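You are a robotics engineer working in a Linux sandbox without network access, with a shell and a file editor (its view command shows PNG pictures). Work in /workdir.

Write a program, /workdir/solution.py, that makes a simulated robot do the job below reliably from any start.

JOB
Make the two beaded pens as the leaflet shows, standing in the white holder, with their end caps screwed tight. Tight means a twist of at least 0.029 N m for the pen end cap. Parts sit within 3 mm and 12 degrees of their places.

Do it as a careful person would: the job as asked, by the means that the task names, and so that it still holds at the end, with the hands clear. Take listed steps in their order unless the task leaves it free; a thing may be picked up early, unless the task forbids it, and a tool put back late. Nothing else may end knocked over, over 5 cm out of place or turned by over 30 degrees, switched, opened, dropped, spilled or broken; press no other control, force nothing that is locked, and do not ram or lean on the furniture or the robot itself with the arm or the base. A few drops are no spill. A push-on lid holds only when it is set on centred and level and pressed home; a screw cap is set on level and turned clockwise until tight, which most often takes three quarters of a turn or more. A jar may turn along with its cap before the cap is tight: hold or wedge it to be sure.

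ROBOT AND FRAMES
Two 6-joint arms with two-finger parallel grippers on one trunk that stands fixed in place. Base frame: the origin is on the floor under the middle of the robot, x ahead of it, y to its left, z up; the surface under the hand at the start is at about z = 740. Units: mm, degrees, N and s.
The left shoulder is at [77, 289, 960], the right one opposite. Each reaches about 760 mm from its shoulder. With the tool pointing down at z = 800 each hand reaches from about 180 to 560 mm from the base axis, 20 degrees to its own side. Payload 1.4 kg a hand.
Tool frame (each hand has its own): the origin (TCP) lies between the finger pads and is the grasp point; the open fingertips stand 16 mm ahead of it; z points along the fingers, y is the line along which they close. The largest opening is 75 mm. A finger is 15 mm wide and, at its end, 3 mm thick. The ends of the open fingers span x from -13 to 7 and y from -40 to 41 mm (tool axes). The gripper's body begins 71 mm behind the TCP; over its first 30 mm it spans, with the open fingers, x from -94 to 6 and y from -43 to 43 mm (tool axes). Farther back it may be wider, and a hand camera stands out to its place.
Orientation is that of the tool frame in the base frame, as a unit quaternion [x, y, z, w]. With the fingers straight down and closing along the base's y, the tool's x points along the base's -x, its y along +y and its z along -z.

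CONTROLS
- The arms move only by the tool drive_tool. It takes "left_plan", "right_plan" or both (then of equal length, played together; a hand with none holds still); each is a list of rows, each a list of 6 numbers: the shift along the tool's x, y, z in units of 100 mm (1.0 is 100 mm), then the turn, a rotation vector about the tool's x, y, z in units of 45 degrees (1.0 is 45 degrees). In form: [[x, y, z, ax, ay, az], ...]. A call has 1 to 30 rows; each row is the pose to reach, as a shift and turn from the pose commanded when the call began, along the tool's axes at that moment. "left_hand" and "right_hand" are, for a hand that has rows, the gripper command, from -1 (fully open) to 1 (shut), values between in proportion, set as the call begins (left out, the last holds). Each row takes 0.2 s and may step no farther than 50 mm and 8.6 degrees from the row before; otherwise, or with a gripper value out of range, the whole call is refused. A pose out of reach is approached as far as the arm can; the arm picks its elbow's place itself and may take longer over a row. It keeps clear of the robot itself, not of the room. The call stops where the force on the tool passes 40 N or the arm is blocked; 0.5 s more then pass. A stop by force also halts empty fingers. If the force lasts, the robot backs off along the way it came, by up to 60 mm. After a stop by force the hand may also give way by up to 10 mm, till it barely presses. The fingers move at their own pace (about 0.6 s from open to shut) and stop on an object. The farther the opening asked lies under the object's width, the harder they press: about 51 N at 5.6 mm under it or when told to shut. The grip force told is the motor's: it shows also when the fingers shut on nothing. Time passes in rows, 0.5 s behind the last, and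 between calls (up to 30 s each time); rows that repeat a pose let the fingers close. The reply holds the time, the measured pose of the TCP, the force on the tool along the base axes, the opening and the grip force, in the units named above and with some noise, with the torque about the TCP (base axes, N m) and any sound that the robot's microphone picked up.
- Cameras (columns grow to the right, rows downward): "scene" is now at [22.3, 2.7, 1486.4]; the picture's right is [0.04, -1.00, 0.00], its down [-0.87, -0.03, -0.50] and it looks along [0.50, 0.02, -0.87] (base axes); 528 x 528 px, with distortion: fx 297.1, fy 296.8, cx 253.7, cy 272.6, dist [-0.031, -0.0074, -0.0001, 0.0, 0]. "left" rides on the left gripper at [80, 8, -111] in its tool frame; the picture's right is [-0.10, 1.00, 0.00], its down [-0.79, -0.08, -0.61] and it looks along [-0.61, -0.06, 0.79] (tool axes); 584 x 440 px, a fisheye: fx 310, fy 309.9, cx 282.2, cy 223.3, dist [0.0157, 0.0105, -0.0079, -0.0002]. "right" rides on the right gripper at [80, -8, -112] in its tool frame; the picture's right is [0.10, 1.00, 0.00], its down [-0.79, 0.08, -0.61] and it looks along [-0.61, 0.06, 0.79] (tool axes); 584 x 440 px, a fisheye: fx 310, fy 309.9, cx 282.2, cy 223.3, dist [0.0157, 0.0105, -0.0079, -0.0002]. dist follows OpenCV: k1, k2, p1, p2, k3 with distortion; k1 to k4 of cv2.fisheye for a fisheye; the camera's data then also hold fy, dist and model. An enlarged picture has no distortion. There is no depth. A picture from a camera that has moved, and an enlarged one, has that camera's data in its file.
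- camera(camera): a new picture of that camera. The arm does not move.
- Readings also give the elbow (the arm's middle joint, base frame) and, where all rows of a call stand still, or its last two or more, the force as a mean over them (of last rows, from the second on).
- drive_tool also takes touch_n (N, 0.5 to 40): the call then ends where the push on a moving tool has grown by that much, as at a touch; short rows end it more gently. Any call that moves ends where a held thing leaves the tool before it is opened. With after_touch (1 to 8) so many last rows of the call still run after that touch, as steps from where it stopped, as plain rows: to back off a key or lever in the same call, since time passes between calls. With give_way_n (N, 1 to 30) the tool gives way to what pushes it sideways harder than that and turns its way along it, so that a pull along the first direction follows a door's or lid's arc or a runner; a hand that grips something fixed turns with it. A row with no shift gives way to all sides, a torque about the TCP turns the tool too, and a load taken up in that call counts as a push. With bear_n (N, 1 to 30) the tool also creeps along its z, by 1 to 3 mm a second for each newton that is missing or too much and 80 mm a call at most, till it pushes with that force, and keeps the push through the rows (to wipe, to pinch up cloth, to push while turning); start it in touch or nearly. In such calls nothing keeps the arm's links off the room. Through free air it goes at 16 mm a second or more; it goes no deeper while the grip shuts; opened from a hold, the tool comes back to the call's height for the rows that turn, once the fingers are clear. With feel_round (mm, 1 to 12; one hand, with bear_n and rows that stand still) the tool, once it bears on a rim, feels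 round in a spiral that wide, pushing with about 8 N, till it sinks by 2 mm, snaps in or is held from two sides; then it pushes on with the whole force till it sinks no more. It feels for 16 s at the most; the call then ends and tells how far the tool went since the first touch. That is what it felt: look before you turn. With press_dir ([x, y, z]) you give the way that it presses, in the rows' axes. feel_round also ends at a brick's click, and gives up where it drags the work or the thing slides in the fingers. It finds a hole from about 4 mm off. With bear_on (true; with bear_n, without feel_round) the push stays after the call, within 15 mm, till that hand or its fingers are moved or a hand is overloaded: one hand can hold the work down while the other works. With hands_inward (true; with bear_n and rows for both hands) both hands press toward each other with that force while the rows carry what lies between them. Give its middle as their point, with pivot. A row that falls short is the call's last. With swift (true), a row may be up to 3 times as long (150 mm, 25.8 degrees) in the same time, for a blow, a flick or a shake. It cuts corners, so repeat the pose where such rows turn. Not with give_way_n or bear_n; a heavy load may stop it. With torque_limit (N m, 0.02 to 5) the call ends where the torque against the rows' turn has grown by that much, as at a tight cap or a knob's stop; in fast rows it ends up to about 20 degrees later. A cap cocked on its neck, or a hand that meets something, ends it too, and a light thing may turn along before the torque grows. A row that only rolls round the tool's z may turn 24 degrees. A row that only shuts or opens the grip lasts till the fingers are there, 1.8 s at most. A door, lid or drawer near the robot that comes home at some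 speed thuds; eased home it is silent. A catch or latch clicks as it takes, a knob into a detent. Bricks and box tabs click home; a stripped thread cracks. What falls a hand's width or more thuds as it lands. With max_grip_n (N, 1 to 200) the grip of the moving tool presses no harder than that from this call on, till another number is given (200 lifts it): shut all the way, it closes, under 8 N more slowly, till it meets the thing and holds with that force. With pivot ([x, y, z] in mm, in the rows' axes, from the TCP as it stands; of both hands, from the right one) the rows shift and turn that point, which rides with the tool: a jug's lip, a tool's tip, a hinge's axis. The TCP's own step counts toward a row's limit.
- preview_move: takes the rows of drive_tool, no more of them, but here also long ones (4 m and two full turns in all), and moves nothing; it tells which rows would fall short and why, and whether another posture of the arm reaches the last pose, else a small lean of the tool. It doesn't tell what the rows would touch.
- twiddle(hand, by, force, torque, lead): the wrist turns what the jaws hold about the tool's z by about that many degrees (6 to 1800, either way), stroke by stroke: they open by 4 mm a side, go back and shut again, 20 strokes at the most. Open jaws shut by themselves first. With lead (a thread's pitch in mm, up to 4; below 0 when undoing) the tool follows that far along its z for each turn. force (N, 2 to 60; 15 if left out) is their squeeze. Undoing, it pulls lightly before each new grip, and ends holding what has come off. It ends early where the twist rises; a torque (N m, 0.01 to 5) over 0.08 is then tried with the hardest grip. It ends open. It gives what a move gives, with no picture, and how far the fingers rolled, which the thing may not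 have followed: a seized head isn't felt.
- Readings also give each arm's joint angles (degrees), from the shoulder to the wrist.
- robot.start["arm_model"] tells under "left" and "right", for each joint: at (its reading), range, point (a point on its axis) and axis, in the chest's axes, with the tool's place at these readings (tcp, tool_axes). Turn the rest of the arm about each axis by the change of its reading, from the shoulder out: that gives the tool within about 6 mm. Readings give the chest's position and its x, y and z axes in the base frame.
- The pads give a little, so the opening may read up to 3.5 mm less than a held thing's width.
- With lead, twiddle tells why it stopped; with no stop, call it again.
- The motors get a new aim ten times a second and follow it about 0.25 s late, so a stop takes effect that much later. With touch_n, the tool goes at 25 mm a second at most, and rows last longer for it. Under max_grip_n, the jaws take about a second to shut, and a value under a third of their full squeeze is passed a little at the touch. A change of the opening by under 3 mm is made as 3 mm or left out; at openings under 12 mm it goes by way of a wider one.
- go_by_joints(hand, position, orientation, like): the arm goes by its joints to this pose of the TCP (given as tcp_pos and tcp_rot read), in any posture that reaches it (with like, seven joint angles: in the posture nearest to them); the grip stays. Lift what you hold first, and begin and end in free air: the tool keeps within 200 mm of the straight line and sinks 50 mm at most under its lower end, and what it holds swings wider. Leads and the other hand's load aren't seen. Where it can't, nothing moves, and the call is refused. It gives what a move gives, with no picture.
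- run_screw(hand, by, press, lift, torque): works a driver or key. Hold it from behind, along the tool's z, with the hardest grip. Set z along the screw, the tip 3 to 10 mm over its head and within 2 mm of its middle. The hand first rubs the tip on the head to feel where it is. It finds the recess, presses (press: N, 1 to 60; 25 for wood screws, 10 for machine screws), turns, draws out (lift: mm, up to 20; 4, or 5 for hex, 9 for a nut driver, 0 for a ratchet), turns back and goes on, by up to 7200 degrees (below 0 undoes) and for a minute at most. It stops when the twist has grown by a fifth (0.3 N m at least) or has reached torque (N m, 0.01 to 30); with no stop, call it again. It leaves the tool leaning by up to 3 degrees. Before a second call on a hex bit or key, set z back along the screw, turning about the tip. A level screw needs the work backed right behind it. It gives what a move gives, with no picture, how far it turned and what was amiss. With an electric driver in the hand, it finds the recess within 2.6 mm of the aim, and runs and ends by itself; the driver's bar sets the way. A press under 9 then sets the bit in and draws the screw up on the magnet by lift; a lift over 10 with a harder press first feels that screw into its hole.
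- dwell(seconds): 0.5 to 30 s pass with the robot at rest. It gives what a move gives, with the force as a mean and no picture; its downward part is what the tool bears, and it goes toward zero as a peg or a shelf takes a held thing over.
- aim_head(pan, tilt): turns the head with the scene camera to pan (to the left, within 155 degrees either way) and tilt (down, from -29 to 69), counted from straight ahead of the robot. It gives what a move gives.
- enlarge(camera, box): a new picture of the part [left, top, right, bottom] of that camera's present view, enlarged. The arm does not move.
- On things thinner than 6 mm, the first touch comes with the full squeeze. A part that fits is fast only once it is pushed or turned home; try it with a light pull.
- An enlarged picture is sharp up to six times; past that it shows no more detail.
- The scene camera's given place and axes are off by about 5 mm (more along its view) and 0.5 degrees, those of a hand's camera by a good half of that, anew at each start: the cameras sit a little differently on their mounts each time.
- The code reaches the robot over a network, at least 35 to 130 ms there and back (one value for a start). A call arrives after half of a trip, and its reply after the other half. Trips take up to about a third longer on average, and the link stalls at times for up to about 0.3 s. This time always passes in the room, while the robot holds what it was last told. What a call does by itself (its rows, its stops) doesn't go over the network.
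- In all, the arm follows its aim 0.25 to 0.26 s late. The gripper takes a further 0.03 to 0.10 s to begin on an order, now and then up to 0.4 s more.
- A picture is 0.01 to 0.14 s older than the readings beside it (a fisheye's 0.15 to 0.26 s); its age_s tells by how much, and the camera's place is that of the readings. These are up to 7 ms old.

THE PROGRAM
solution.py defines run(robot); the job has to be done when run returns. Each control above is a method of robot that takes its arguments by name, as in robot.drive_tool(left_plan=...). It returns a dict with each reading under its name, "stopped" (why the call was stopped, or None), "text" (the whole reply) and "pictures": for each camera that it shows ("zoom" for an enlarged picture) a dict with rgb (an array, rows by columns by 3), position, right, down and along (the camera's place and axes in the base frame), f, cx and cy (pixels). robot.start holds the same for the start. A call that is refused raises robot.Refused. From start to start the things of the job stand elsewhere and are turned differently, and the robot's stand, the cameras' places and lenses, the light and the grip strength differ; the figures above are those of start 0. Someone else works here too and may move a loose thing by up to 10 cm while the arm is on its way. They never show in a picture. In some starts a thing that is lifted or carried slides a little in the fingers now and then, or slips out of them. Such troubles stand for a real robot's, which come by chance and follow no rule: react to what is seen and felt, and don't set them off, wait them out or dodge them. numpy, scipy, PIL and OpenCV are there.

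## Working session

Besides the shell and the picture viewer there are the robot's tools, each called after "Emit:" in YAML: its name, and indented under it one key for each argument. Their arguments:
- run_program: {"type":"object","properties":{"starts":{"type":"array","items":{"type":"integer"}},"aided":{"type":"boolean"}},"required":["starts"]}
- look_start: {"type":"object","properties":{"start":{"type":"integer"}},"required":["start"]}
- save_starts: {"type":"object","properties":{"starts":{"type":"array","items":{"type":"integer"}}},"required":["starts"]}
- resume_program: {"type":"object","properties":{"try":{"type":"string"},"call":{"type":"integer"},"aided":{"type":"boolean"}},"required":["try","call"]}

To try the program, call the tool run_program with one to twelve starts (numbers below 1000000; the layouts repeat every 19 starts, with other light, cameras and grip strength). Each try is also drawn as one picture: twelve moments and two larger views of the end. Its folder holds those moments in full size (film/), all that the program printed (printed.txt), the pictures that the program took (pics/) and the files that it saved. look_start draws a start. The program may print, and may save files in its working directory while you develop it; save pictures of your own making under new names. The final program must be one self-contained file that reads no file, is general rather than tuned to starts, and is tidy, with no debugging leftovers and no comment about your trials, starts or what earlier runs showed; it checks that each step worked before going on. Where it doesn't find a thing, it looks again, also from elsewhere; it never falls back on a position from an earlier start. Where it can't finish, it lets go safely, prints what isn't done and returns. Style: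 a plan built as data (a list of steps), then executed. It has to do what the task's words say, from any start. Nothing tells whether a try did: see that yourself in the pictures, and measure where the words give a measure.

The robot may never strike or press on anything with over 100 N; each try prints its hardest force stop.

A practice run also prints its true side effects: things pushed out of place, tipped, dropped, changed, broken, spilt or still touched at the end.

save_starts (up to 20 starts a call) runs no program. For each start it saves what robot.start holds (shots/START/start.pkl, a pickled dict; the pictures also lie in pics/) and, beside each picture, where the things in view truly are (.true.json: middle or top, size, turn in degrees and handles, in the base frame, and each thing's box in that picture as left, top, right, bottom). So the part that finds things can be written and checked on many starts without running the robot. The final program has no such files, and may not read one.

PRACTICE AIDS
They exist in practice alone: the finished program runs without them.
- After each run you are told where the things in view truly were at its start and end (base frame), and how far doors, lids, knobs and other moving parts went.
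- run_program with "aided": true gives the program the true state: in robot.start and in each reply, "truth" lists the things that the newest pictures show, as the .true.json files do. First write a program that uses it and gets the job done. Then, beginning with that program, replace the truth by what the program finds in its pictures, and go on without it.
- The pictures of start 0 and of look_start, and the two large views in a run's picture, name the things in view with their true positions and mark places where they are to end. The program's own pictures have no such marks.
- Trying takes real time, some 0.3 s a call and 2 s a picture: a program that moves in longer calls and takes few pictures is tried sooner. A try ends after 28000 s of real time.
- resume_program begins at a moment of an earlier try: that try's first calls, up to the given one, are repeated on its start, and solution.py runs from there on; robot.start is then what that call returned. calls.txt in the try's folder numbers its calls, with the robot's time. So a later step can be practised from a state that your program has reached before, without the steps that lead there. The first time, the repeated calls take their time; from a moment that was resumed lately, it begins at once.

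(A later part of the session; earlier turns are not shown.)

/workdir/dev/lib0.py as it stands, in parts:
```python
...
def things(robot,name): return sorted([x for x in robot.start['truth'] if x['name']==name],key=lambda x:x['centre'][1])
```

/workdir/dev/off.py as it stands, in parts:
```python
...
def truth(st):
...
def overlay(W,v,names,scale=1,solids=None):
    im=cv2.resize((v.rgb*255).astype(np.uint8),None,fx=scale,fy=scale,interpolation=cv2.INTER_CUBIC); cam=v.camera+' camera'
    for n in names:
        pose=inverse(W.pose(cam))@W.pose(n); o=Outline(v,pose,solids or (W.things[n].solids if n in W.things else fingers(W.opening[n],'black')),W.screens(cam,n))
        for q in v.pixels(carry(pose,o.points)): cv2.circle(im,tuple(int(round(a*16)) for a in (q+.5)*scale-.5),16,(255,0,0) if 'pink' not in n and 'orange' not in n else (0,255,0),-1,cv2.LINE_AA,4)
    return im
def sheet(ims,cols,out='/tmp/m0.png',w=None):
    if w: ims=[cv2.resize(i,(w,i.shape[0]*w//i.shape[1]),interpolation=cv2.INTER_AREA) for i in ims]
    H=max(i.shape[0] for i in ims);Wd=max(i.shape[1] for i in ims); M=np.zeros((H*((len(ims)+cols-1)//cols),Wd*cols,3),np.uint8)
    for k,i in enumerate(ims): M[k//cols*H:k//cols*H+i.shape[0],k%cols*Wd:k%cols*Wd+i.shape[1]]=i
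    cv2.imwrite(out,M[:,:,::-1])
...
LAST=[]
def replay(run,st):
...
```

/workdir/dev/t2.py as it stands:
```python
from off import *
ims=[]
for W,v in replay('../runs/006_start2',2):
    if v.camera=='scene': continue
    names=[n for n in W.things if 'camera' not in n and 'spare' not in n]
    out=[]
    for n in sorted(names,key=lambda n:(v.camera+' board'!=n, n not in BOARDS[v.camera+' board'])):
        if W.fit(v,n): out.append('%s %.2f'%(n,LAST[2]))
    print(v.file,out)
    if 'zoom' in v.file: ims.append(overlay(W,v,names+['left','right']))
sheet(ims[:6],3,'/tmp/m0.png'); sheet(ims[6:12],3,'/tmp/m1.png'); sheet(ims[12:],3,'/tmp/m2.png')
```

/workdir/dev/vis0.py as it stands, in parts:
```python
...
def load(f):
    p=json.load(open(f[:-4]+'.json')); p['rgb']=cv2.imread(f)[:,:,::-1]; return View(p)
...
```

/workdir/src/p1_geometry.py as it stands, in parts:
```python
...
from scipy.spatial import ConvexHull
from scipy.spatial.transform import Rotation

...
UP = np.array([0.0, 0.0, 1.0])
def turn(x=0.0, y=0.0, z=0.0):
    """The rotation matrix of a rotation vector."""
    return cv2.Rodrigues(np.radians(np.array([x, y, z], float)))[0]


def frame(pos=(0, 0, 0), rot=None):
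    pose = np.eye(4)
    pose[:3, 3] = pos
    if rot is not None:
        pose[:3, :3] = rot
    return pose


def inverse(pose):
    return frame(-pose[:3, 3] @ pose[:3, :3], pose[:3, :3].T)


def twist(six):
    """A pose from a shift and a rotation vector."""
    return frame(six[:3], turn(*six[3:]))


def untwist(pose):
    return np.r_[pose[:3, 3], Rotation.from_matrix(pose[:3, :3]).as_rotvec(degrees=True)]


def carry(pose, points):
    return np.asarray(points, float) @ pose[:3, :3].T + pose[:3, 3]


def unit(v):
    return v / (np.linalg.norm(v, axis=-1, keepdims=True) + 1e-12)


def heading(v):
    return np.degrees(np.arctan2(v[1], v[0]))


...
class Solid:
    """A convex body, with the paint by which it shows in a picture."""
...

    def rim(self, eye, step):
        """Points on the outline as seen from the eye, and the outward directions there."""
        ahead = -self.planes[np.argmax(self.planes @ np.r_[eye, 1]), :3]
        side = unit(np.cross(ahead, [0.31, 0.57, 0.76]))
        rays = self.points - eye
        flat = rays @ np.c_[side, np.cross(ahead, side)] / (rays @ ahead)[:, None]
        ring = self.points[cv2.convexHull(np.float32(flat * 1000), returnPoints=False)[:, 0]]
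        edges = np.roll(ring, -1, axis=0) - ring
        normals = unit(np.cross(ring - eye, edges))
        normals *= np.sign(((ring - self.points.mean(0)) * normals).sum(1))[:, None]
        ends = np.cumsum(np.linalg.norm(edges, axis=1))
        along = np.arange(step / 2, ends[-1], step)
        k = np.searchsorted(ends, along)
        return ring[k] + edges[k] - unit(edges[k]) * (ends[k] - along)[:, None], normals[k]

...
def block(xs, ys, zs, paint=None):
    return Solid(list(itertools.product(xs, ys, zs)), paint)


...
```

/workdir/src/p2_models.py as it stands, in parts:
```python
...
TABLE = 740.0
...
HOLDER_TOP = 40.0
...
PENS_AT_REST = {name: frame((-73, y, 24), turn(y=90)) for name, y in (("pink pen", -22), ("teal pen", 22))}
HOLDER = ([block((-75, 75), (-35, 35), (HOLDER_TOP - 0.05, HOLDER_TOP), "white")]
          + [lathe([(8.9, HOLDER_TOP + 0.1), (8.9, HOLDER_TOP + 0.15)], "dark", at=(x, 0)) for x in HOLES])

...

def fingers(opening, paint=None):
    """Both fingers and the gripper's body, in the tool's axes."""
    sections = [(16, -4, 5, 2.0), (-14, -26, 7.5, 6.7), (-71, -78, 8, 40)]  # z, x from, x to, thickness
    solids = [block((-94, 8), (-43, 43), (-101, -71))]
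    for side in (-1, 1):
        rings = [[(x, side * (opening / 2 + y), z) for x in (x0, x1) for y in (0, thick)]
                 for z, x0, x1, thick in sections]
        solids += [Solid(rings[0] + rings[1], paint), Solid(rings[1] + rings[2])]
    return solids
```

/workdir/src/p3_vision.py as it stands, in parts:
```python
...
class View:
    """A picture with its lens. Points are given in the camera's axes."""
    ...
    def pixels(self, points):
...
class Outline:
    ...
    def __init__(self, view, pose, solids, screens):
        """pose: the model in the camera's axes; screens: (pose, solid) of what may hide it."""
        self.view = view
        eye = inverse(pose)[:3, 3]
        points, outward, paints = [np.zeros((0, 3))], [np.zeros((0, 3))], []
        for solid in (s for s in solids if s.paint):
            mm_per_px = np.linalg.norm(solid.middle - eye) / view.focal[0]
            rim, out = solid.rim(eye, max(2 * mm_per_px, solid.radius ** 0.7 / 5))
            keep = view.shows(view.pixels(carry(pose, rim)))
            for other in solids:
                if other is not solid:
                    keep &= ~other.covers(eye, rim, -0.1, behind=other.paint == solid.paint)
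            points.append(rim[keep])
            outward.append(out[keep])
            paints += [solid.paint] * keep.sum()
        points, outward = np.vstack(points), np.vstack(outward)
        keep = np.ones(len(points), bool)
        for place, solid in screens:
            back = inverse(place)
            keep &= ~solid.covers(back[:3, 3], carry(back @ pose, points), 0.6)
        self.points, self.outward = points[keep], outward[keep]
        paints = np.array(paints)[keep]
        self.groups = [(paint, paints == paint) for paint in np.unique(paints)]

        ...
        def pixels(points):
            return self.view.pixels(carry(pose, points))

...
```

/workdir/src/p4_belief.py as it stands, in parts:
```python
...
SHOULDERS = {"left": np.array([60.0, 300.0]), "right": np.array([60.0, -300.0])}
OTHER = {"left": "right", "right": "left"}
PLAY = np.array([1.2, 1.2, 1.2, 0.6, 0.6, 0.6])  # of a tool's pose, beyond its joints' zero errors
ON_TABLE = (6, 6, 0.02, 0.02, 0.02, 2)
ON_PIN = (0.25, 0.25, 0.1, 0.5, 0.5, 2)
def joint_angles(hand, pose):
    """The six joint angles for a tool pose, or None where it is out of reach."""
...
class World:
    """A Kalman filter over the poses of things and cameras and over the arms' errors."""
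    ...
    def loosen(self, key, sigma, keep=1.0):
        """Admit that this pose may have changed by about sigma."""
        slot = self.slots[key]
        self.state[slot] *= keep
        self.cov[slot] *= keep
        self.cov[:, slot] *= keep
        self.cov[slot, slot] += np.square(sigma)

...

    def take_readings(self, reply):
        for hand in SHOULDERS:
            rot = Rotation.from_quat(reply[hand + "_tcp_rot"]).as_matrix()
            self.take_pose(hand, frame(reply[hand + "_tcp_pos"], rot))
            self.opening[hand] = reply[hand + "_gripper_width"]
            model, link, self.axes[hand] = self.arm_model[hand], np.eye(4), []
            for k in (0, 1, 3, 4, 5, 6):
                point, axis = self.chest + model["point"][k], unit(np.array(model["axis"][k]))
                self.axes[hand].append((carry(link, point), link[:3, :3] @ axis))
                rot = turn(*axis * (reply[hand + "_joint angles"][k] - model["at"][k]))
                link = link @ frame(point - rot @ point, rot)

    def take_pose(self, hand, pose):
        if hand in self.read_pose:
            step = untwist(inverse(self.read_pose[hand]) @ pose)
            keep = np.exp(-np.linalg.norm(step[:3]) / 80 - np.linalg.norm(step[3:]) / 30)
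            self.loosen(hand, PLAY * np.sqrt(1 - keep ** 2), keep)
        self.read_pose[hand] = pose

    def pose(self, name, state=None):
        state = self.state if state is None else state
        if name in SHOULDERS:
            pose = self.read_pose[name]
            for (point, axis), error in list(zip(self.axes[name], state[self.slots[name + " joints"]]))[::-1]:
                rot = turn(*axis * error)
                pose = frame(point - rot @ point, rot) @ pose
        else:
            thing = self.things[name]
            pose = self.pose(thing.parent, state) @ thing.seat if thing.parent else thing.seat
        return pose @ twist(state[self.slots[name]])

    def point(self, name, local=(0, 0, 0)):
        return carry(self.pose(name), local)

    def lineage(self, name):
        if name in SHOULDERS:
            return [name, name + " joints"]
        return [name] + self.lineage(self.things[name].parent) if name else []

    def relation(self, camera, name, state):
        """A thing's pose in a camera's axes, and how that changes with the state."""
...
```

View /tmp/m0.png

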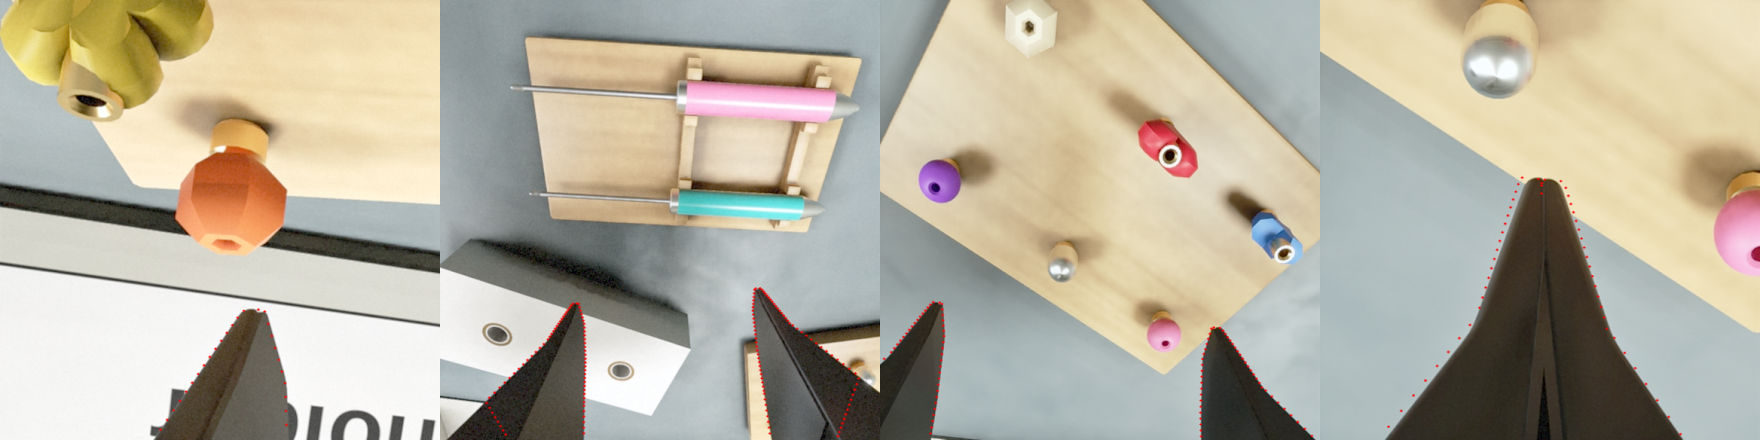

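```bash
cd /workdir/dev; python3 - <<'EOF'
from off import *
S=pickle.load(open('../shots/0/start.pkl','rb'))
for h in SHOULDERS:
    for k,v in S['arm_model'][h].items(): print(h,k,v)
print(S.keys()); print(S['text'][:300])
for s in range(19):
    T=truth(s); print(s,*['%s (%.0f %.0f %.0f)'%(n[:7],*p[:2,3],heading(p[:2,0])) for n,p in T.items()])
EOF
cat ../runs/006_start2/printed.txt; sed -n 1,12p ../runs/006_start2/calls.txt
```

```text
left at [32.08, 17.62, 0.0, 86.35, 76.1, 89.64, 31.94]
left range [[-148.0, 173.0], [-88.0, 118.0], [0.0, 0.0], [2.0, 175.0], [-88.0, 88.0], [2.0, 178.0], [-118.0, 118.0]]
left point [[60.0, 300.0, -40.9], [76.9, 289.4, 0.0], [76.9, 289.4, 0.0], [144.7, 246.9, 251.6], [358.4, 113.0, 250.7], [391.8, 92.1, 176.6], [358.2, 112.9, 141.4]]
left axis [[0.0, 0.0, -1.0], [0.531, 0.8474, 0.0], [0.0, 0.0, 0.0], [0.531, 0.8474, 0.0], [0.531, 0.8474, 0.0], [0.8474, -0.531, -0.0014], [0.0045, 0.0045, 1.0]]
left slides [False, False, False, False, False, False, False]
left tcp [313.6, 112.4, 10.6]
left tool_axes [[-1.0, 0.0024, 0.0045], [0.0024, 1.0, -0.0046], [-0.0045, -0.0045, -1.0]]
right at [40.35, 10.17, 0.0, 83.39, 86.45, 89.68, 40.29]
right range [[-148.0, 173.0], [-88.0, 118.0], [0.0, 0.0], [2.0, 175.0], [-88.0, 88.0], [2.0, 178.0], [-118.0, 118.0]]
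right point [[60.0, -300.0, -40.9], [75.2, -287.0, 0.0], [75.2, -287.0, 0.0], [110.7, -256.9, 259.9], [299.9, -96.1, 304.6], [330.1, -70.6, 230.5], [299.8, -96.0, 195.3]]
right axis [[0.0, 0.0, 1.0], [-0.6474, 0.7621, 0.0], [0.0, 0.0, 0.0], [-0.6474, 0.7621, 0.0], [-0.6474, 0.7621, 0.0], [-0.7621, -0.6474, 0.0001], [-0.0037, 0.0042, -1.0]]
right slides [False, False, False, False, False, False, False]
right tcp [255.3, -95.5, 64.4]
right tool_axes [[-1.0, -0.001, 0.0037], [-0.001, 1.0, 0.0042], [-0.0037, 0.0042, -1.0]]
dict_keys(['stopped', 'text', 'time_s', 'left_tcp_pos', 'left_tcp_rot', 'left_wrist_force', 'left_wrist_torque', 'left_gripper_width', 'left_grip_force', 'left_joint angles', 'left_elbow', 'right_tcp_pos', 'right_tcp_rot', 'right_wrist_force', 'right_wrist_torque', 'right_gripper_width', 'right_grip_force', 'right_joint angles', 'right_elbow', 'chest position', 'chest axes', 'head pan, tilt', 'pictures', 'arm_model'])
time_s: 0.0
left_tcp_pos: [313.7, 112.5, 970.6]
left_tcp_rot: [0.001, 1.0, -0.002, -0.003]
left_wrist_force: [0.6, -0.6, -0.6]
left_wrist_torque: [-0.02, -0.01, 0.0]
left_gripper_width: 75.1
left_grip_force: 0.1
left_joint angles: [32.1, 17.6, 0.0, 86.4, 76.1, 89.6, 31.9]
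left_elbow: [145.1, 247.0, 
0 right b (383 -196 -79) left bo (471 265 -68) rest (374 39 -94) holder (479 38 88)
1 right b (380 -154 -69) left bo (440 307 -87) rest (357 72 -96) holder (485 76 -110)
2 right b (429 -168 -120) left bo (509 300 -69) rest (365 134 -83) holder (488 78 78)
3 right b (378 -198 -80) left bo (408 272 -77) rest (370 62 -99) holder (518 49 -111)
4 right b (558 -273 -84) left bo (492 188 -95) rest (384 -37 -86) holder (544 -31 109)
5 right b (483 -206 -89) left bo (504 322 -91) rest (378 -2 -101) holder (509 40 113)
6 right b (378 -104 -138) left bo (622 185 -144) rest (336 53 -150) holder (517 18 133)
7 right b (498 -165 -112) left bo (552 315 -68) rest (404 46 -73) holder (564 39 -75)
8 right b (488 -231 -89) left bo (458 238 -100) rest (406 21 -79) holder (551 -87 -8)
9 right b (478 -200 -106) left bo (412 267 -79) rest (346 45 -77) holder (505 85 -8)
10 right b (484 -213 -97) left bo (508 302 -76) rest (397 17 -76) holder (553 49 -84)
11 right b (413 -167 -106) left bo (448 322 -93) rest (300 48 -76) holder (447 63 -81)
12 right b (371 -160 -83) left bo (410 291 -73) rest (335 36 -89) holder (496 100 -79)
13 right b (527 -253 -97) left bo (500 240 -105) rest (418 -12 -92) holder (554 18 -56)
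14 right b (502 -139 -103) left bo (438 310 -98) rest (345 56 -103) holder (501 84 45)
15 right b (427 -165 -58) left bo (499 367 -112) rest (347 96 -81) holder (505 110 -56)
16 right b (335 -146 -80) left bo (376 286 -122) rest (313 44 -59) holder (473 72 -73)
17 right b (426 -162 -110) left bo (419 280 -65) rest (350 56 -106) holder (520 76 100)
18 right b (483 -157 -86) left bo (515 318 -69) rest (399 105 -89) holder (547 96 -102)
 right t 22.0 p [420.1 -59.5 962.1] err [0.1 0.5 2.1] aerr [-0.07  0.05  0.1 ] F [0.2, -0.2, 0.9] w 0.0 38.5 q [33.0, 21.8, 0.0, 156.1, -87.8, 102.9, 89.9]
 right t 25.8 p [419.8 -60.7 959.4] err [-0.2 -0.7 -0.6] aerr [0.26 0.38 0.36] F [0.9, -0.9, 0.4] w 0.0 37.4 q [41.6, 10.4, 0.0, 151.9, -72.2, 111.3, 0.4]
66.55031251907349
1 3.4 s drive_tool
2 3.4 s camera
3 3.5 s enlarge
4 3.6 s enlarge
5 3.6 s enlarge
6 3.7 s enlarge
7 5.9 s drive_tool
8 5.9 s camera
9 6.0 s enlarge
10 6.0 s enlarge
11 6.1 s enlarge
12 6.2 s enlarge
```

```bash
cd /workdir; python3 - <<'EOF'
s=open('src/p2_models.py').read()
a=s.index("def fingers(")
s=s[:a]+'''FINGER = [(16, -4.8, 5.8, 1.9), (15, -5.6, 6.6, 2.3), (4, -16.2, 7.2, 3.8), (-12.3, -26, 8, 5.9),
          (-40, -46, 8, 17.3), (-71, -78, 8, 30)]  # z, x from, x to, thickness


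def fingers(opening, paint=None):
    """Both fingers and the gripper's body, in the tool's axes."""
    solids = [block((-94, 8), (-43, 43), (-101, -71))]
    for side in (-1, 1):
        rings = np.array([[(x, side * (opening / 2 + y), z) for x in (x0, x1) for y in (0, thick)]
                          for z, x0, x1, thick in FINGER])
        solids += [Solid(np.vstack(rings[:4]), paint), Solid(np.vstack([rings[3] + 0.5 * UP, rings[4]]), paint),
                   Solid(np.vstack([rings[4] + 0.5 * UP, rings[5]]))]
    return solids
'''
s=s.replace('''HOLDER = ([block((-75, 75), (-35, 35), (HOLDER_TOP - 0.05, HOLDER_TOP), "white")]
''','''HOLDER = ([block((-75, 75), (-35, 35), (HOLDER_TOP - 0.05, HOLDER_TOP), "white"),
           block((-75, 75), (-35, 35), (0, HOLDER_TOP - 0.1))]
''')
open('src/p2_models.py','w').write(s)

s=open('src/p3_vision.py').read()
s=s.replace("behind=other.paint == solid.paint)","behind=other.paint in (solid.paint, None))")
open('src/p3_vision.py','w').write(s)

s=open('src/p4_belief.py').read()
a=s.index("    def take_readings"); b=s.index("    def point(")
s=s[:a]+'''    def take_readings(self, reply):
        for hand in SHOULDERS:
            rot = Rotation.from_quat(reply[hand + "_tcp_rot"]).as_matrix()
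            self.take_pose(hand, frame(reply[hand + "_tcp_pos"], rot))
            self.opening[hand] = reply[hand + "_gripper_width"]
            self.axes[hand] = self.joint_axes(hand, np.take(reply[hand + "_joint angles"], JOINTS))

    def take_pose(self, hand, pose):
        if hand in self.read_pose:
            step = untwist(inverse(self.read_pose[hand]) @ pose)
            keep = np.exp(-np.linalg.norm(step[:3]) / 80 - np.linalg.norm(step[3:]) / 30)
            self.loosen(hand, PLAY * np.sqrt(1 - keep ** 2), keep)
        self.read_pose[hand] = pose

    def joint_axes(self, hand, angles):
        """A point and the direction of each joint's axis at these readings."""
        model, link, axes = self.arm_model[hand], np.eye(4), []
        for k, angle in zip(JOINTS, angles):
            point, axis = self.chest + model["point"][k], unit(np.array(model["axis"][k]))
            axes.append((carry(link, point), link[:3, :3] @ axis))
            link = link @ swivel(point, axis * (angle - model["at"][k]))
        return axes

    def actual(self, hand, read_pose, axes, state):
        pose = read_pose
        for (point, axis), error in list(zip(axes, state[self.slots[hand + " joints"]]))[::-1]:
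            pose = swivel(point, axis * error) @ pose
        return pose @ twist(state[self.slots[hand]])

    def reading_for(self, hand, target):
        """What the arm will read when its tool is truly at the target."""
        pose = target @ inverse(self.pose(hand)) @ self.read_pose[hand]
        for _ in range(3):
            angles = joint_angles(hand, pose)
            if angles is not None:
                pose = target @ inverse(self.actual(hand, pose, self.joint_axes(hand, angles), self.state)) @ pose
        return pose

    def pose(self, name, state=None):
        state = self.state if state is None else state
        if name in SHOULDERS:
            return self.actual(name, self.read_pose[name], self.axes[name], state)
        thing = self.things[name]
        pose = self.pose(thing.parent, state) @ thing.seat if thing.parent else thing.seat
        return pose @ twist(state[self.slots[name]])

'''+s[b:]
s=s.replace('''OTHER = {"left": "right", "right": "left"}
''','''OTHER = {"left": "right", "right": "left"}
JOINTS = [0, 1, 3, 4, 5, 6]  # the entries of the joint readings that belong to real joints
''')
open('src/p4_belief.py','w').write(s)

s=open('src/p1_geometry.py').read()
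s=s.replace('''def carry(pose, points):''','''def swivel(point, rotation):
    """The motion that turns by a rotation vector about a point."""
    rot = turn(*rotation)
    return frame(point - rot @ point, rot)


def carry(pose, points):''')
open('src/p1_geometry.py','w').write(s)
EOF
cat > src/p5_motion.py <<'EOF'


# ---------------------------------------------------------------- moving the arms

JOINT_RANGE = np.array([(-148, 173), (-88, 118), (30, 175), (-88, 88), (2, 178), (-118, 118)])
HAND_BALLS = np.array(  # x, y, z, radius in the tool's axes: body, motor, wrist, camera and strut
    [(x, y, -86, 17) for x in (-79, -55, -31, -7) for y in (-30, 0, 30)]
    + [(-44, 0, -122, 36), (-44, 0, -166, 44), (80, 0, -115, 24), (52, 0, -115, 12), (30, 0, -115, 12),
       (8, 0, -115, 12)])
FINGER_POINTS = np.array([(x, y, z) for z in np.r_[16:-15:-5, -22:-72:-9]
                          for x0, x1, thick in [[np.interp(-z, -np.array(FINGER)[:, 0], np.array(FINGER)[:, k])
                                                 for k in (1, 2, 3)]]
                          for x in np.linspace(x0, x1, 4) for y in (0, thick)])


class Trouble(Exception):
    """A step did not work out."""


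def joint_margin(hand, pose):
    angles = joint_angles(hand, pose)
    return -90 if angles is None else min((angles - JOINT_RANGE[:, 0]).min(), (JOINT_RANGE[:, 1] - angles).min())


def shifted(pose, by):
    return frame(pose[:3, 3] + by, pose[:3, :3])


def between(start, end, step=32, turn_step=5.5):
    """Poses on the straight way from start to end, the end included."""
    rotation = untwist(inverse(start) @ end)[3:]
    way = end[:3, 3] - start[:3, 3]
    count = int(max(np.linalg.norm(way) / step, np.linalg.norm(rotation) / turn_step)) + 1
    return [frame(start[:3, 3] + way * k, start[:3, :3] @ turn(*rotation * k))
            for k in np.arange(1, count + 1) / count]


def through(stops, **pace):
    return [pose for start, end in zip(stops, stops[1:]) for pose in between(start, end, **pace)]


def arm_balls(world, hand, pose, opening):
    """Balls (x, y, z, radius) that stand for the hand, the wrist and the forearm."""
    pad = FINGER_POINTS + [0, opening / 2, 0]
    balls = np.r_[HAND_BALLS, np.pad(np.r_[pad, pad * [1, -1, 1]], ((0, 0), (0, 1)))]
    balls[:, :3] = carry(pose, balls[:, :3])
    angles = joint_angles(hand, pose)
    if angles is None:
        return balls
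    axes = world.joint_axes(hand, angles)
    return np.r_[balls, np.c_[np.linspace(axes[2][0], axes[3][0], 6), np.full(6, 46)]]


class Room:
    """What one arm has to keep clear of, as things stand now."""

    def __init__(self, world, hand, ignore=(), other=None):
        """other: the other hand's pose and opening, if they are to be different."""
        self.world, self.hand = world, hand
        self.other = arm_balls(world, OTHER[hand], *(other or (world.pose(OTHER[hand]), world.opening[OTHER[hand]])))
        self.load, self.bodies = np.zeros((0, 3)), []
        for name, thing in world.things.items():
            if name in ignore or not thing.solids:
                continue
            if hand in world.lineage(name):
                place = inverse(world.pose(hand)) @ world.pose(name)
                self.load = np.vstack([self.load] + [carry(place, s.points[::1 + len(s.points) // 12])
                                                     for s in thing.solids])
            else:
                self.bodies += [(world.pose(name), solid) for solid in thing.solids]

    def clearance(self, poses, opening, enough=30.0):
        """The least gap at these tool poses. Bulky parts and the other arm count as nearer than they are."""
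        balls = np.vstack([np.r_[arm_balls(self.world, self.hand, pose, opening),
                                 np.pad(carry(pose, self.load), ((0, 0), (0, 1)))] for pose in poses])
        centres, radii = balls[:, :3], balls[:, 3] + 5 * (balls[:, 3] > 0)
        gap = min(enough, (centres[:, 2] - radii).min() - TABLE,
                  (cdist(centres, self.other[:, :3]) - radii[:, None] - self.other[:, 3]).min() - 10)
        for place, solid in self.bodies:
            near = np.linalg.norm(centres - carry(place, solid.middle), axis=1) - radii < solid.radius + gap
            if near.any():
                gap = min(gap, (solid.distance(carry(inverse(place), centres[near])) - radii[near]).min())
        return gap


class Rig:
    """The robot's controls, in terms of true poses."""

    def __init__(self, robot):
        self.robot, self.world, self.reply = robot, World(robot.start), robot.start

    def play(self, hand, poses, **options):
        """Drive through poses, given as the arm reads them. Tells if it got through without a stop."""
        for first in range(0, len(poses), 26):
            back = inverse(self.world.read_pose[hand])
            rows = [untwist(back @ pose) / np.repeat([100, 45], 3) for pose in poses[first:first + 26]]
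            self.reply = self.robot.drive_tool(**{hand + "_plan": np.array(rows).tolist()}, **options)
            self.world.take_readings(self.reply)
            if self.reply["stopped"]:
                return False
        return True

    def move(self, hand, *targets, step=32, turn_step=5.5, **options):
        """Go straight from target to target and come to rest."""
        stops = [self.world.read_pose[hand]] + [self.world.reading_for(hand, target) for target in targets]
        return self.play(hand, through(stops, step=step, turn_step=turn_step) + stops[-1:], **options)

    def settle(self, hand, target, run_up, within=0.5, at=(0, 0, 0)):
        """Come to the target along the same run-up until the joints' friction is made up for."""
        for _ in range(4):
            if not self.move(hand, shifted(target, run_up), target, step=6):
                raise Trouble("the %s arm met something" % hand)
            if np.linalg.norm(self.world.point(hand, at) - carry(target, at)) < within:
                return

    def grip(self, hand, opening, force=200):
        """Set the fingers; tells the opening at which they came to rest."""
        self.play(hand, [self.world.read_pose[hand]] * (7 if opening == 0 else 2), max_grip_n=force,
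                  **{hand + "_hand": 1 - 2 * opening / 75})
        return self.world.opening[hand]

    def travel(self, hand, target, ignore=()):
        """Go to the target by the shortest of some ways that keeps clear of everything."""
        start, room, opening = self.world.pose(hand), Room(self.world, hand, ignore), self.world.opening[hand]
        wanted = min(20, 0.8 * room.clearance([start, target], opening))

        def aloft(pose, height, back):
            inward = unit(np.r_[SHOULDERS[hand] - pose[:2, 3], 0])
            return shifted(pose, max(0, height - pose[2, 3]) * UP + back * inward)

        def length(stops):
            return sum(np.linalg.norm(b[:3, 3] - a[:3, 3]) + 10 for a, b in zip(stops, stops[1:]))

        ways = [[start, target]] + [[start, aloft(start, height, leave), aloft(target, height, come), target]
                                    for height in (810, 850, 890, 930, 970, 1020)
                                    for leave in (0, 60, 130) for come in (0, 60, 130)]
        best = (-np.inf, None)
        for stops in sorted(ways, key=length):
            poses = through(stops, step=14, turn_step=5)
            if min(joint_margin(hand, pose) for pose in poses) > -3:
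                gap = room.clearance(poses, opening)
                near_ends = [pose for pose in poses if min(np.linalg.norm(pose[:3, 3] - end[:3, 3])
                                                           for end in (start, target)) > 50]
                gap = min(gap - wanted, room.clearance(near_ends, opening) - 18 if near_ends else 0)
                best = max(best, (gap, stops), key=lambda way: way[0])
                if gap >= 0:
                    break
        if best[0] < -max(wanted, 8):
            raise Trouble("no free way for the %s arm" % hand)
        if not self.move(hand, *best[1][1:]):
            raise Trouble("the %s arm met something" % hand)

    def picture(self, camera, points=None, margin=10.0):
        """A new picture; with points, one enlarged to show them with a margin in mm."""
        world = self.world
        if points is None:
            view = View(camera, self.robot.camera(camera=camera)["pictures"][camera])
        else:
            whole = View(camera, self.robot.start["pictures"][camera])
            local = carry(inverse(world.pose(camera + " camera")), points)
            px = whole.pixels(local)
            half = np.ptp(px, axis=0).max() / 2 + margin * whole.focal[0] / np.linalg.norm(local, axis=1).min()
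            half = np.clip(half, 45, 200)
            middle = np.clip((px.min(0) + px.max(0)) / 2, half, whole.size - half)
            box = [int(edge) for edge in np.r_[middle - half, middle + half]]
            view = View(camera, self.robot.enlarge(camera=camera, box=box)["pictures"]["zoom"])
        if camera in SHOULDERS:
            world.take_pose(camera, view.read_pose @ inverse(world.things[camera + " camera"].seat))
        return view
EOF
python3 - <<'EOF'
s=open('/workdir/src/p1_geometry.py').read()
s=s.replace("from scipy.spatial.transform","from scipy.spatial.distance import cdist\nfrom scipy.spatial.transform")
s=s.replace('''    def rim(self''','''    def distance(self, points):
        """How far the points lie outside it, at least."""
        return (points @ self.planes[:, :3].T + self.planes[:, 3]).max(1)

    def rim(self''')
open('/workdir/src/p1_geometry.py','w').write(s)
EOF
cd dev; python3 t2.py
```

```text
002_left.png ['left board 0.72', 'green round 0.90', 'left cap 0.88', 'yellow flower 0.91', 'white round 1.00', 'orange faceted 0.82']
003_zoom.png ['left board 1.00', 'yellow flower 0.80', 'orange faceted 0.65']
004_zoom.png ['left cap 0.88', 'white round 0.92']
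005_zoom.png ['left board 0.87', 'green round 0.90']
006_zoom.png ['left board 1.00', 'yellow flower 0.88', 'orange faceted 0.59']
009_left.png ['left board 0.78', 'pink pen 0.61', 'teal pen 0.72', 'holder 0.98']
010_zoom.png ['pink pen 0.59']
011_zoom.png ['rest 0.50', 'pink pen 0.49', 'teal pen 0.83']
012_zoom.png ['pink pen 0.79']
013_zoom.png ['pink pen 0.55', 'teal pen 0.64', 'holder 1.00']
015_left.png ['left board 0.74', 'green round 1.00', 'left cap 0.85', 'yellow flower 0.56', 'white round 0.79', 'orange faceted 0.64', 'right board 0.65', 'blue star 0.61', 'pink round 0.73', 'rest 1.00', 'holder 0.47']
016_zoom.png []
020_right.png ['right board 0.61', 'blue star 0.49', 'beige faceted 0.46', 'pink round 0.75', 'right cap 0.51', 'holder 0.92']
021_zoom.png []
022_zoom.png ['right board 0.94']
035_left.png ['right board 0.83', 'blue star 0.53', 'beige faceted 0.61', 'pink round 0.61', 'right cap 0.80', 'rest 1.00', 'pink pen 0.68', 'teal pen 0.48', 'holder 0.72']
036_zoom.png ['right board 0.50', 'blue star 0.53', 'beige faceted 0.68', 'pink round 0.94', 'right cap 0.83', 'purple round 0.98']
037_zoom.png ['right board 0.60', 'blue star 0.71', 'beige faceted 0.89', 'pink round 0.91', 'right cap 0.90', 'purple round 0.91', 'rest 0.76', 'pink pen 0.58', 'teal pen 0.63']
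```

```bash
cd /workdir/dev; cat > t6.py <<'EOF'
from off import *
todo={'002':['left','left board','green round','left cap','white round','orange faceted'],'009':['left','rest','holder','pink pen','teal pen'],'010':['pink pen'],'011':['pink pen'],'012':['pink pen'],'013':['left','rest','holder','pink pen','teal pen'],'015':['holder','rest','left board'],'016':['holder'],
 '020':['right','right board','pink round','right cap','purple round'],'021':['beige faceted'],'022':['blue star'],'035':['right board','right'],'036':['right','blue star']}
ims=[]
for W,v in replay('../runs/006_start2',2):
    for n in todo.get(v.file[:3],[]):
        pose,gain=W.relation(v.camera+' camera',n,W.state); cov=gain@W.cov@gain.T
        ok=W.fit(v,n,solids=fingers(W.opening[n],'black') if n in SHOULDERS else None)
        print(v.file,n,'%.2f'%LAST[2],'d',LAST[0],'sig',np.sqrt(np.diag(cov)),'maha %.1f'%np.sqrt(LAST[0]@np.linalg.solve(cov+1e-4*np.eye(6),LAST[0])))
    if v.file[:3] in ('002','009','013','020','021','036'): ims.append(overlay(W,v,[n for n in W.things if 'camera' not in n]+['left','right']))
for h in SHOULDERS: print(W.state[W.slots[h+' joints']],W.state[W.slots[h+' camera']])
sheet(ims,3)
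EOF
python3 t6.py
```

```text
002_left.png left 0.93 d [-1.55  2.45 -2.48 -0.11 -0.02  0.03] sig [3.2  2.61 3.54 0.3  0.3  0.3 ] maha 1.5
002_left.png left board 0.71 d [-6.16 -0.87 -0.29 -0.11  6.07 -6.16] sig [15.02 13.22 10.46  2.43  3.66  4.39] maha 2.2
002_left.png green round 0.88 d [-0.86 -1.1  -0.99  0.6  -0.66  0.09] sig [0.43 0.4  0.28 0.52 0.56 2.01] maha 5.5
002_left.png left cap 0.87 d [ 0.66 -0.54 -0.21  0.32  0.47  0.2 ] sig [0.35 0.34 0.19 0.52 0.53 2.01] maha 3.1
002_left.png white round 1.00 d [ 0.74 -0.17 -0.01  0.04  0.31 -0.02] sig [0.3  0.33 0.18 0.52 0.52 2.01] maha 2.6
002_left.png orange faceted 0.67 d [ 0.87 -0.63 -0.19  0.11  0.37 -0.96] sig [0.29 0.37 0.23 0.51 0.52 2.01] maha 3.8
009_left.png left 0.96 d [0.02 0.   0.04 0.04 0.04 0.01] sig [0.13 0.12 0.28 0.16 0.2  0.23] maha 0.4
009_left.png rest 0.99 d [ 2.54 -2.18  3.35 -0.69 -0.76 -0.19] sig [2.51 2.57 2.66 0.79 0.93 0.94] maha 1.8
009_left.png holder 1.00 d [-0.1  -0.36 -1.31  0.29 -0.67 -0.04] sig [1.   0.73 1.06 0.41 0.47 0.44] maha 1.8
009_left.png pink pen 0.63 d [ 0.31 -0.31  0.06 -0.13  0.05  0.09] sig [0.42 0.53 1.52 0.42 0.29 0.2 ] maha 1.1
009_left.png teal pen 0.63 d [ 0.27 -0.9  -0.11  0.18 -0.02  0.04] sig [0.4  0.53 1.51 0.42 0.28 0.2 ] maha 2.0
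010_zoom.png pink pen 0.82 d [ 0.2  -0.08  0.03 -0.02  0.02  0.04] sig [0.38 0.15 0.14 0.09 0.27 0.19] maha 1.1
011_zoom.png pink pen 0.83 d [ 0.7   0.07 -0.42  0.07 -0.1   0.1 ] sig [0.26 0.04 0.12 0.05 0.26 0.19] maha 3.8
012_zoom.png pink pen 0.66 d [-0.01  0.01  0.    0.02 -0.03 -0.01] sig [0.18 0.03 0.04 0.03 0.21 0.18] maha 0.7
013_zoom.png left 0.96 d [-0.08  0.09  0.11  0.02  0.03  0.05] sig [0.1  0.1  0.2  0.14 0.16 0.2 ] maha 2.1
013_zoom.png rest 0.85 d [-0.03  0.21  0.07 -0.01  0.03  0.02] sig [0.13 0.1  0.19 0.17 0.15 0.1 ] maha 2.5
013_zoom.png holder 1.00 d [ 0.11  0.11  0.17 -0.1  -0.09  0.06] sig [0.12 0.31 0.21 0.13 0.16 0.2 ] maha 1.3
013_zoom.png pink pen 0.87 d [ 0.06 -0.01  0.   -0.    0.    0.01] sig [0.16 0.03 0.03 0.02 0.15 0.13] maha 0.7
013_zoom.png teal pen 0.91 d [ 0.1   0.12 -0.1  -0.08 -0.05 -0.02] sig [0.26 0.16 0.13 0.12 0.22 0.13] maha 2.6
015_left.png holder 1.00 d [-0.13  2.31  1.62  0.44 -0.02 -0.44] sig [1.98 2.38 1.6  0.65 0.71 0.71] maha 1.5
015_left.png rest 0.27 d [ 0.08 -1.06  1.61 -0.37  0.4   0.16] sig [0.45 0.48 1.01 0.4  0.37 0.25] maha 2.6
015_left.png left board 0.66 d [-0.95  1.02  0.26 -0.52  0.32 -0.34] sig [0.91 1.14 1.64 0.4  0.38 0.38] maha 2.9
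016_zoom.png holder 0.00 d [0. 0. 0. 0. 0. 0.] sig [0.24 0.3  0.28 0.29 0.12 0.15] maha 0.0
020_right.png right 0.52 d [-2.05 -0.21 -2.6  -0.21 -0.1   0.17] sig [3.2  2.61 3.53 0.3  0.3  0.3 ] maha 1.5
020_right.png right board 0.58 d [ 3.86  3.84 -8.55 -3.6   0.62  0.12] sig [15.86 11.93  8.75  2.25  3.92  4.26] maha 3.3
020_right.png pink round 0.97 d [-0.46 -0.23 -0.23  0.07 -0.2   0.05] sig [0.43 0.61 0.39 0.54 0.56 2.02] maha 1.6
020_right.png right cap 0.79 d [ 1.73 -0.82  0.36 -0.3   0.58  0.15] sig [0.34 0.45 0.25 0.54 0.54 2.02] maha 5.1
020_right.png purple round 0.14 d [ 0.36 -0.32  0.2  -0.03  0.07 -0.13] sig [0.31 0.47 0.32 0.53 0.54 2.02] maha 1.3
021_zoom.png beige faceted 0.32 d [ 0.33 -0.06  0.29 -0.15  0.06 -0.34] sig [0.44 0.47 0.38 0.53 0.54 2.02] maha 1.1
022_zoom.png blue star 0.08 d [ 0.46 -0.15  0.21 -0.12  0.34 -0.03] sig [0.44 0.53 0.38 0.53 0.54 2.02] maha 1.2
035_left.png right board 0.28 d [-6.86 11.29  7.76  1.03 -0.99  2.01] sig [3.05 2.91 3.73 0.7  0.7  0.74] maha 4.4
035_left.png right 0.68 d [-8.83  1.81  5.42 -0.22  0.8  -0.63] sig [3.   2.33 3.12 1.12 1.07 1.15] maha 3.8
036_zoom.png right 0.51 d [-0.49 -1.74  0.85 -0.28 -0.5  -0.24] sig [0.29 2.1  0.76 0.95 0.46 0.71] maha 2.7
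036_zoom.png blue star 0.81 d [ 3.74 -2.87  0.53  0.37  0.45 -2.49] sig [1.94 1.72 1.74 0.7  0.71 2.07] maha 3.0
[-0.97 -1.09  1.77 -0.93 -0.58  7.58] [-2.55 -2.67  1.   -0.07 -0.05 -0.1 ]
[ 2.5  -0.75  0.78 -0.14  3.77  1.23] [ 0.92 -3.06  0.16 -0.   -0.16 -0.3 ]
```

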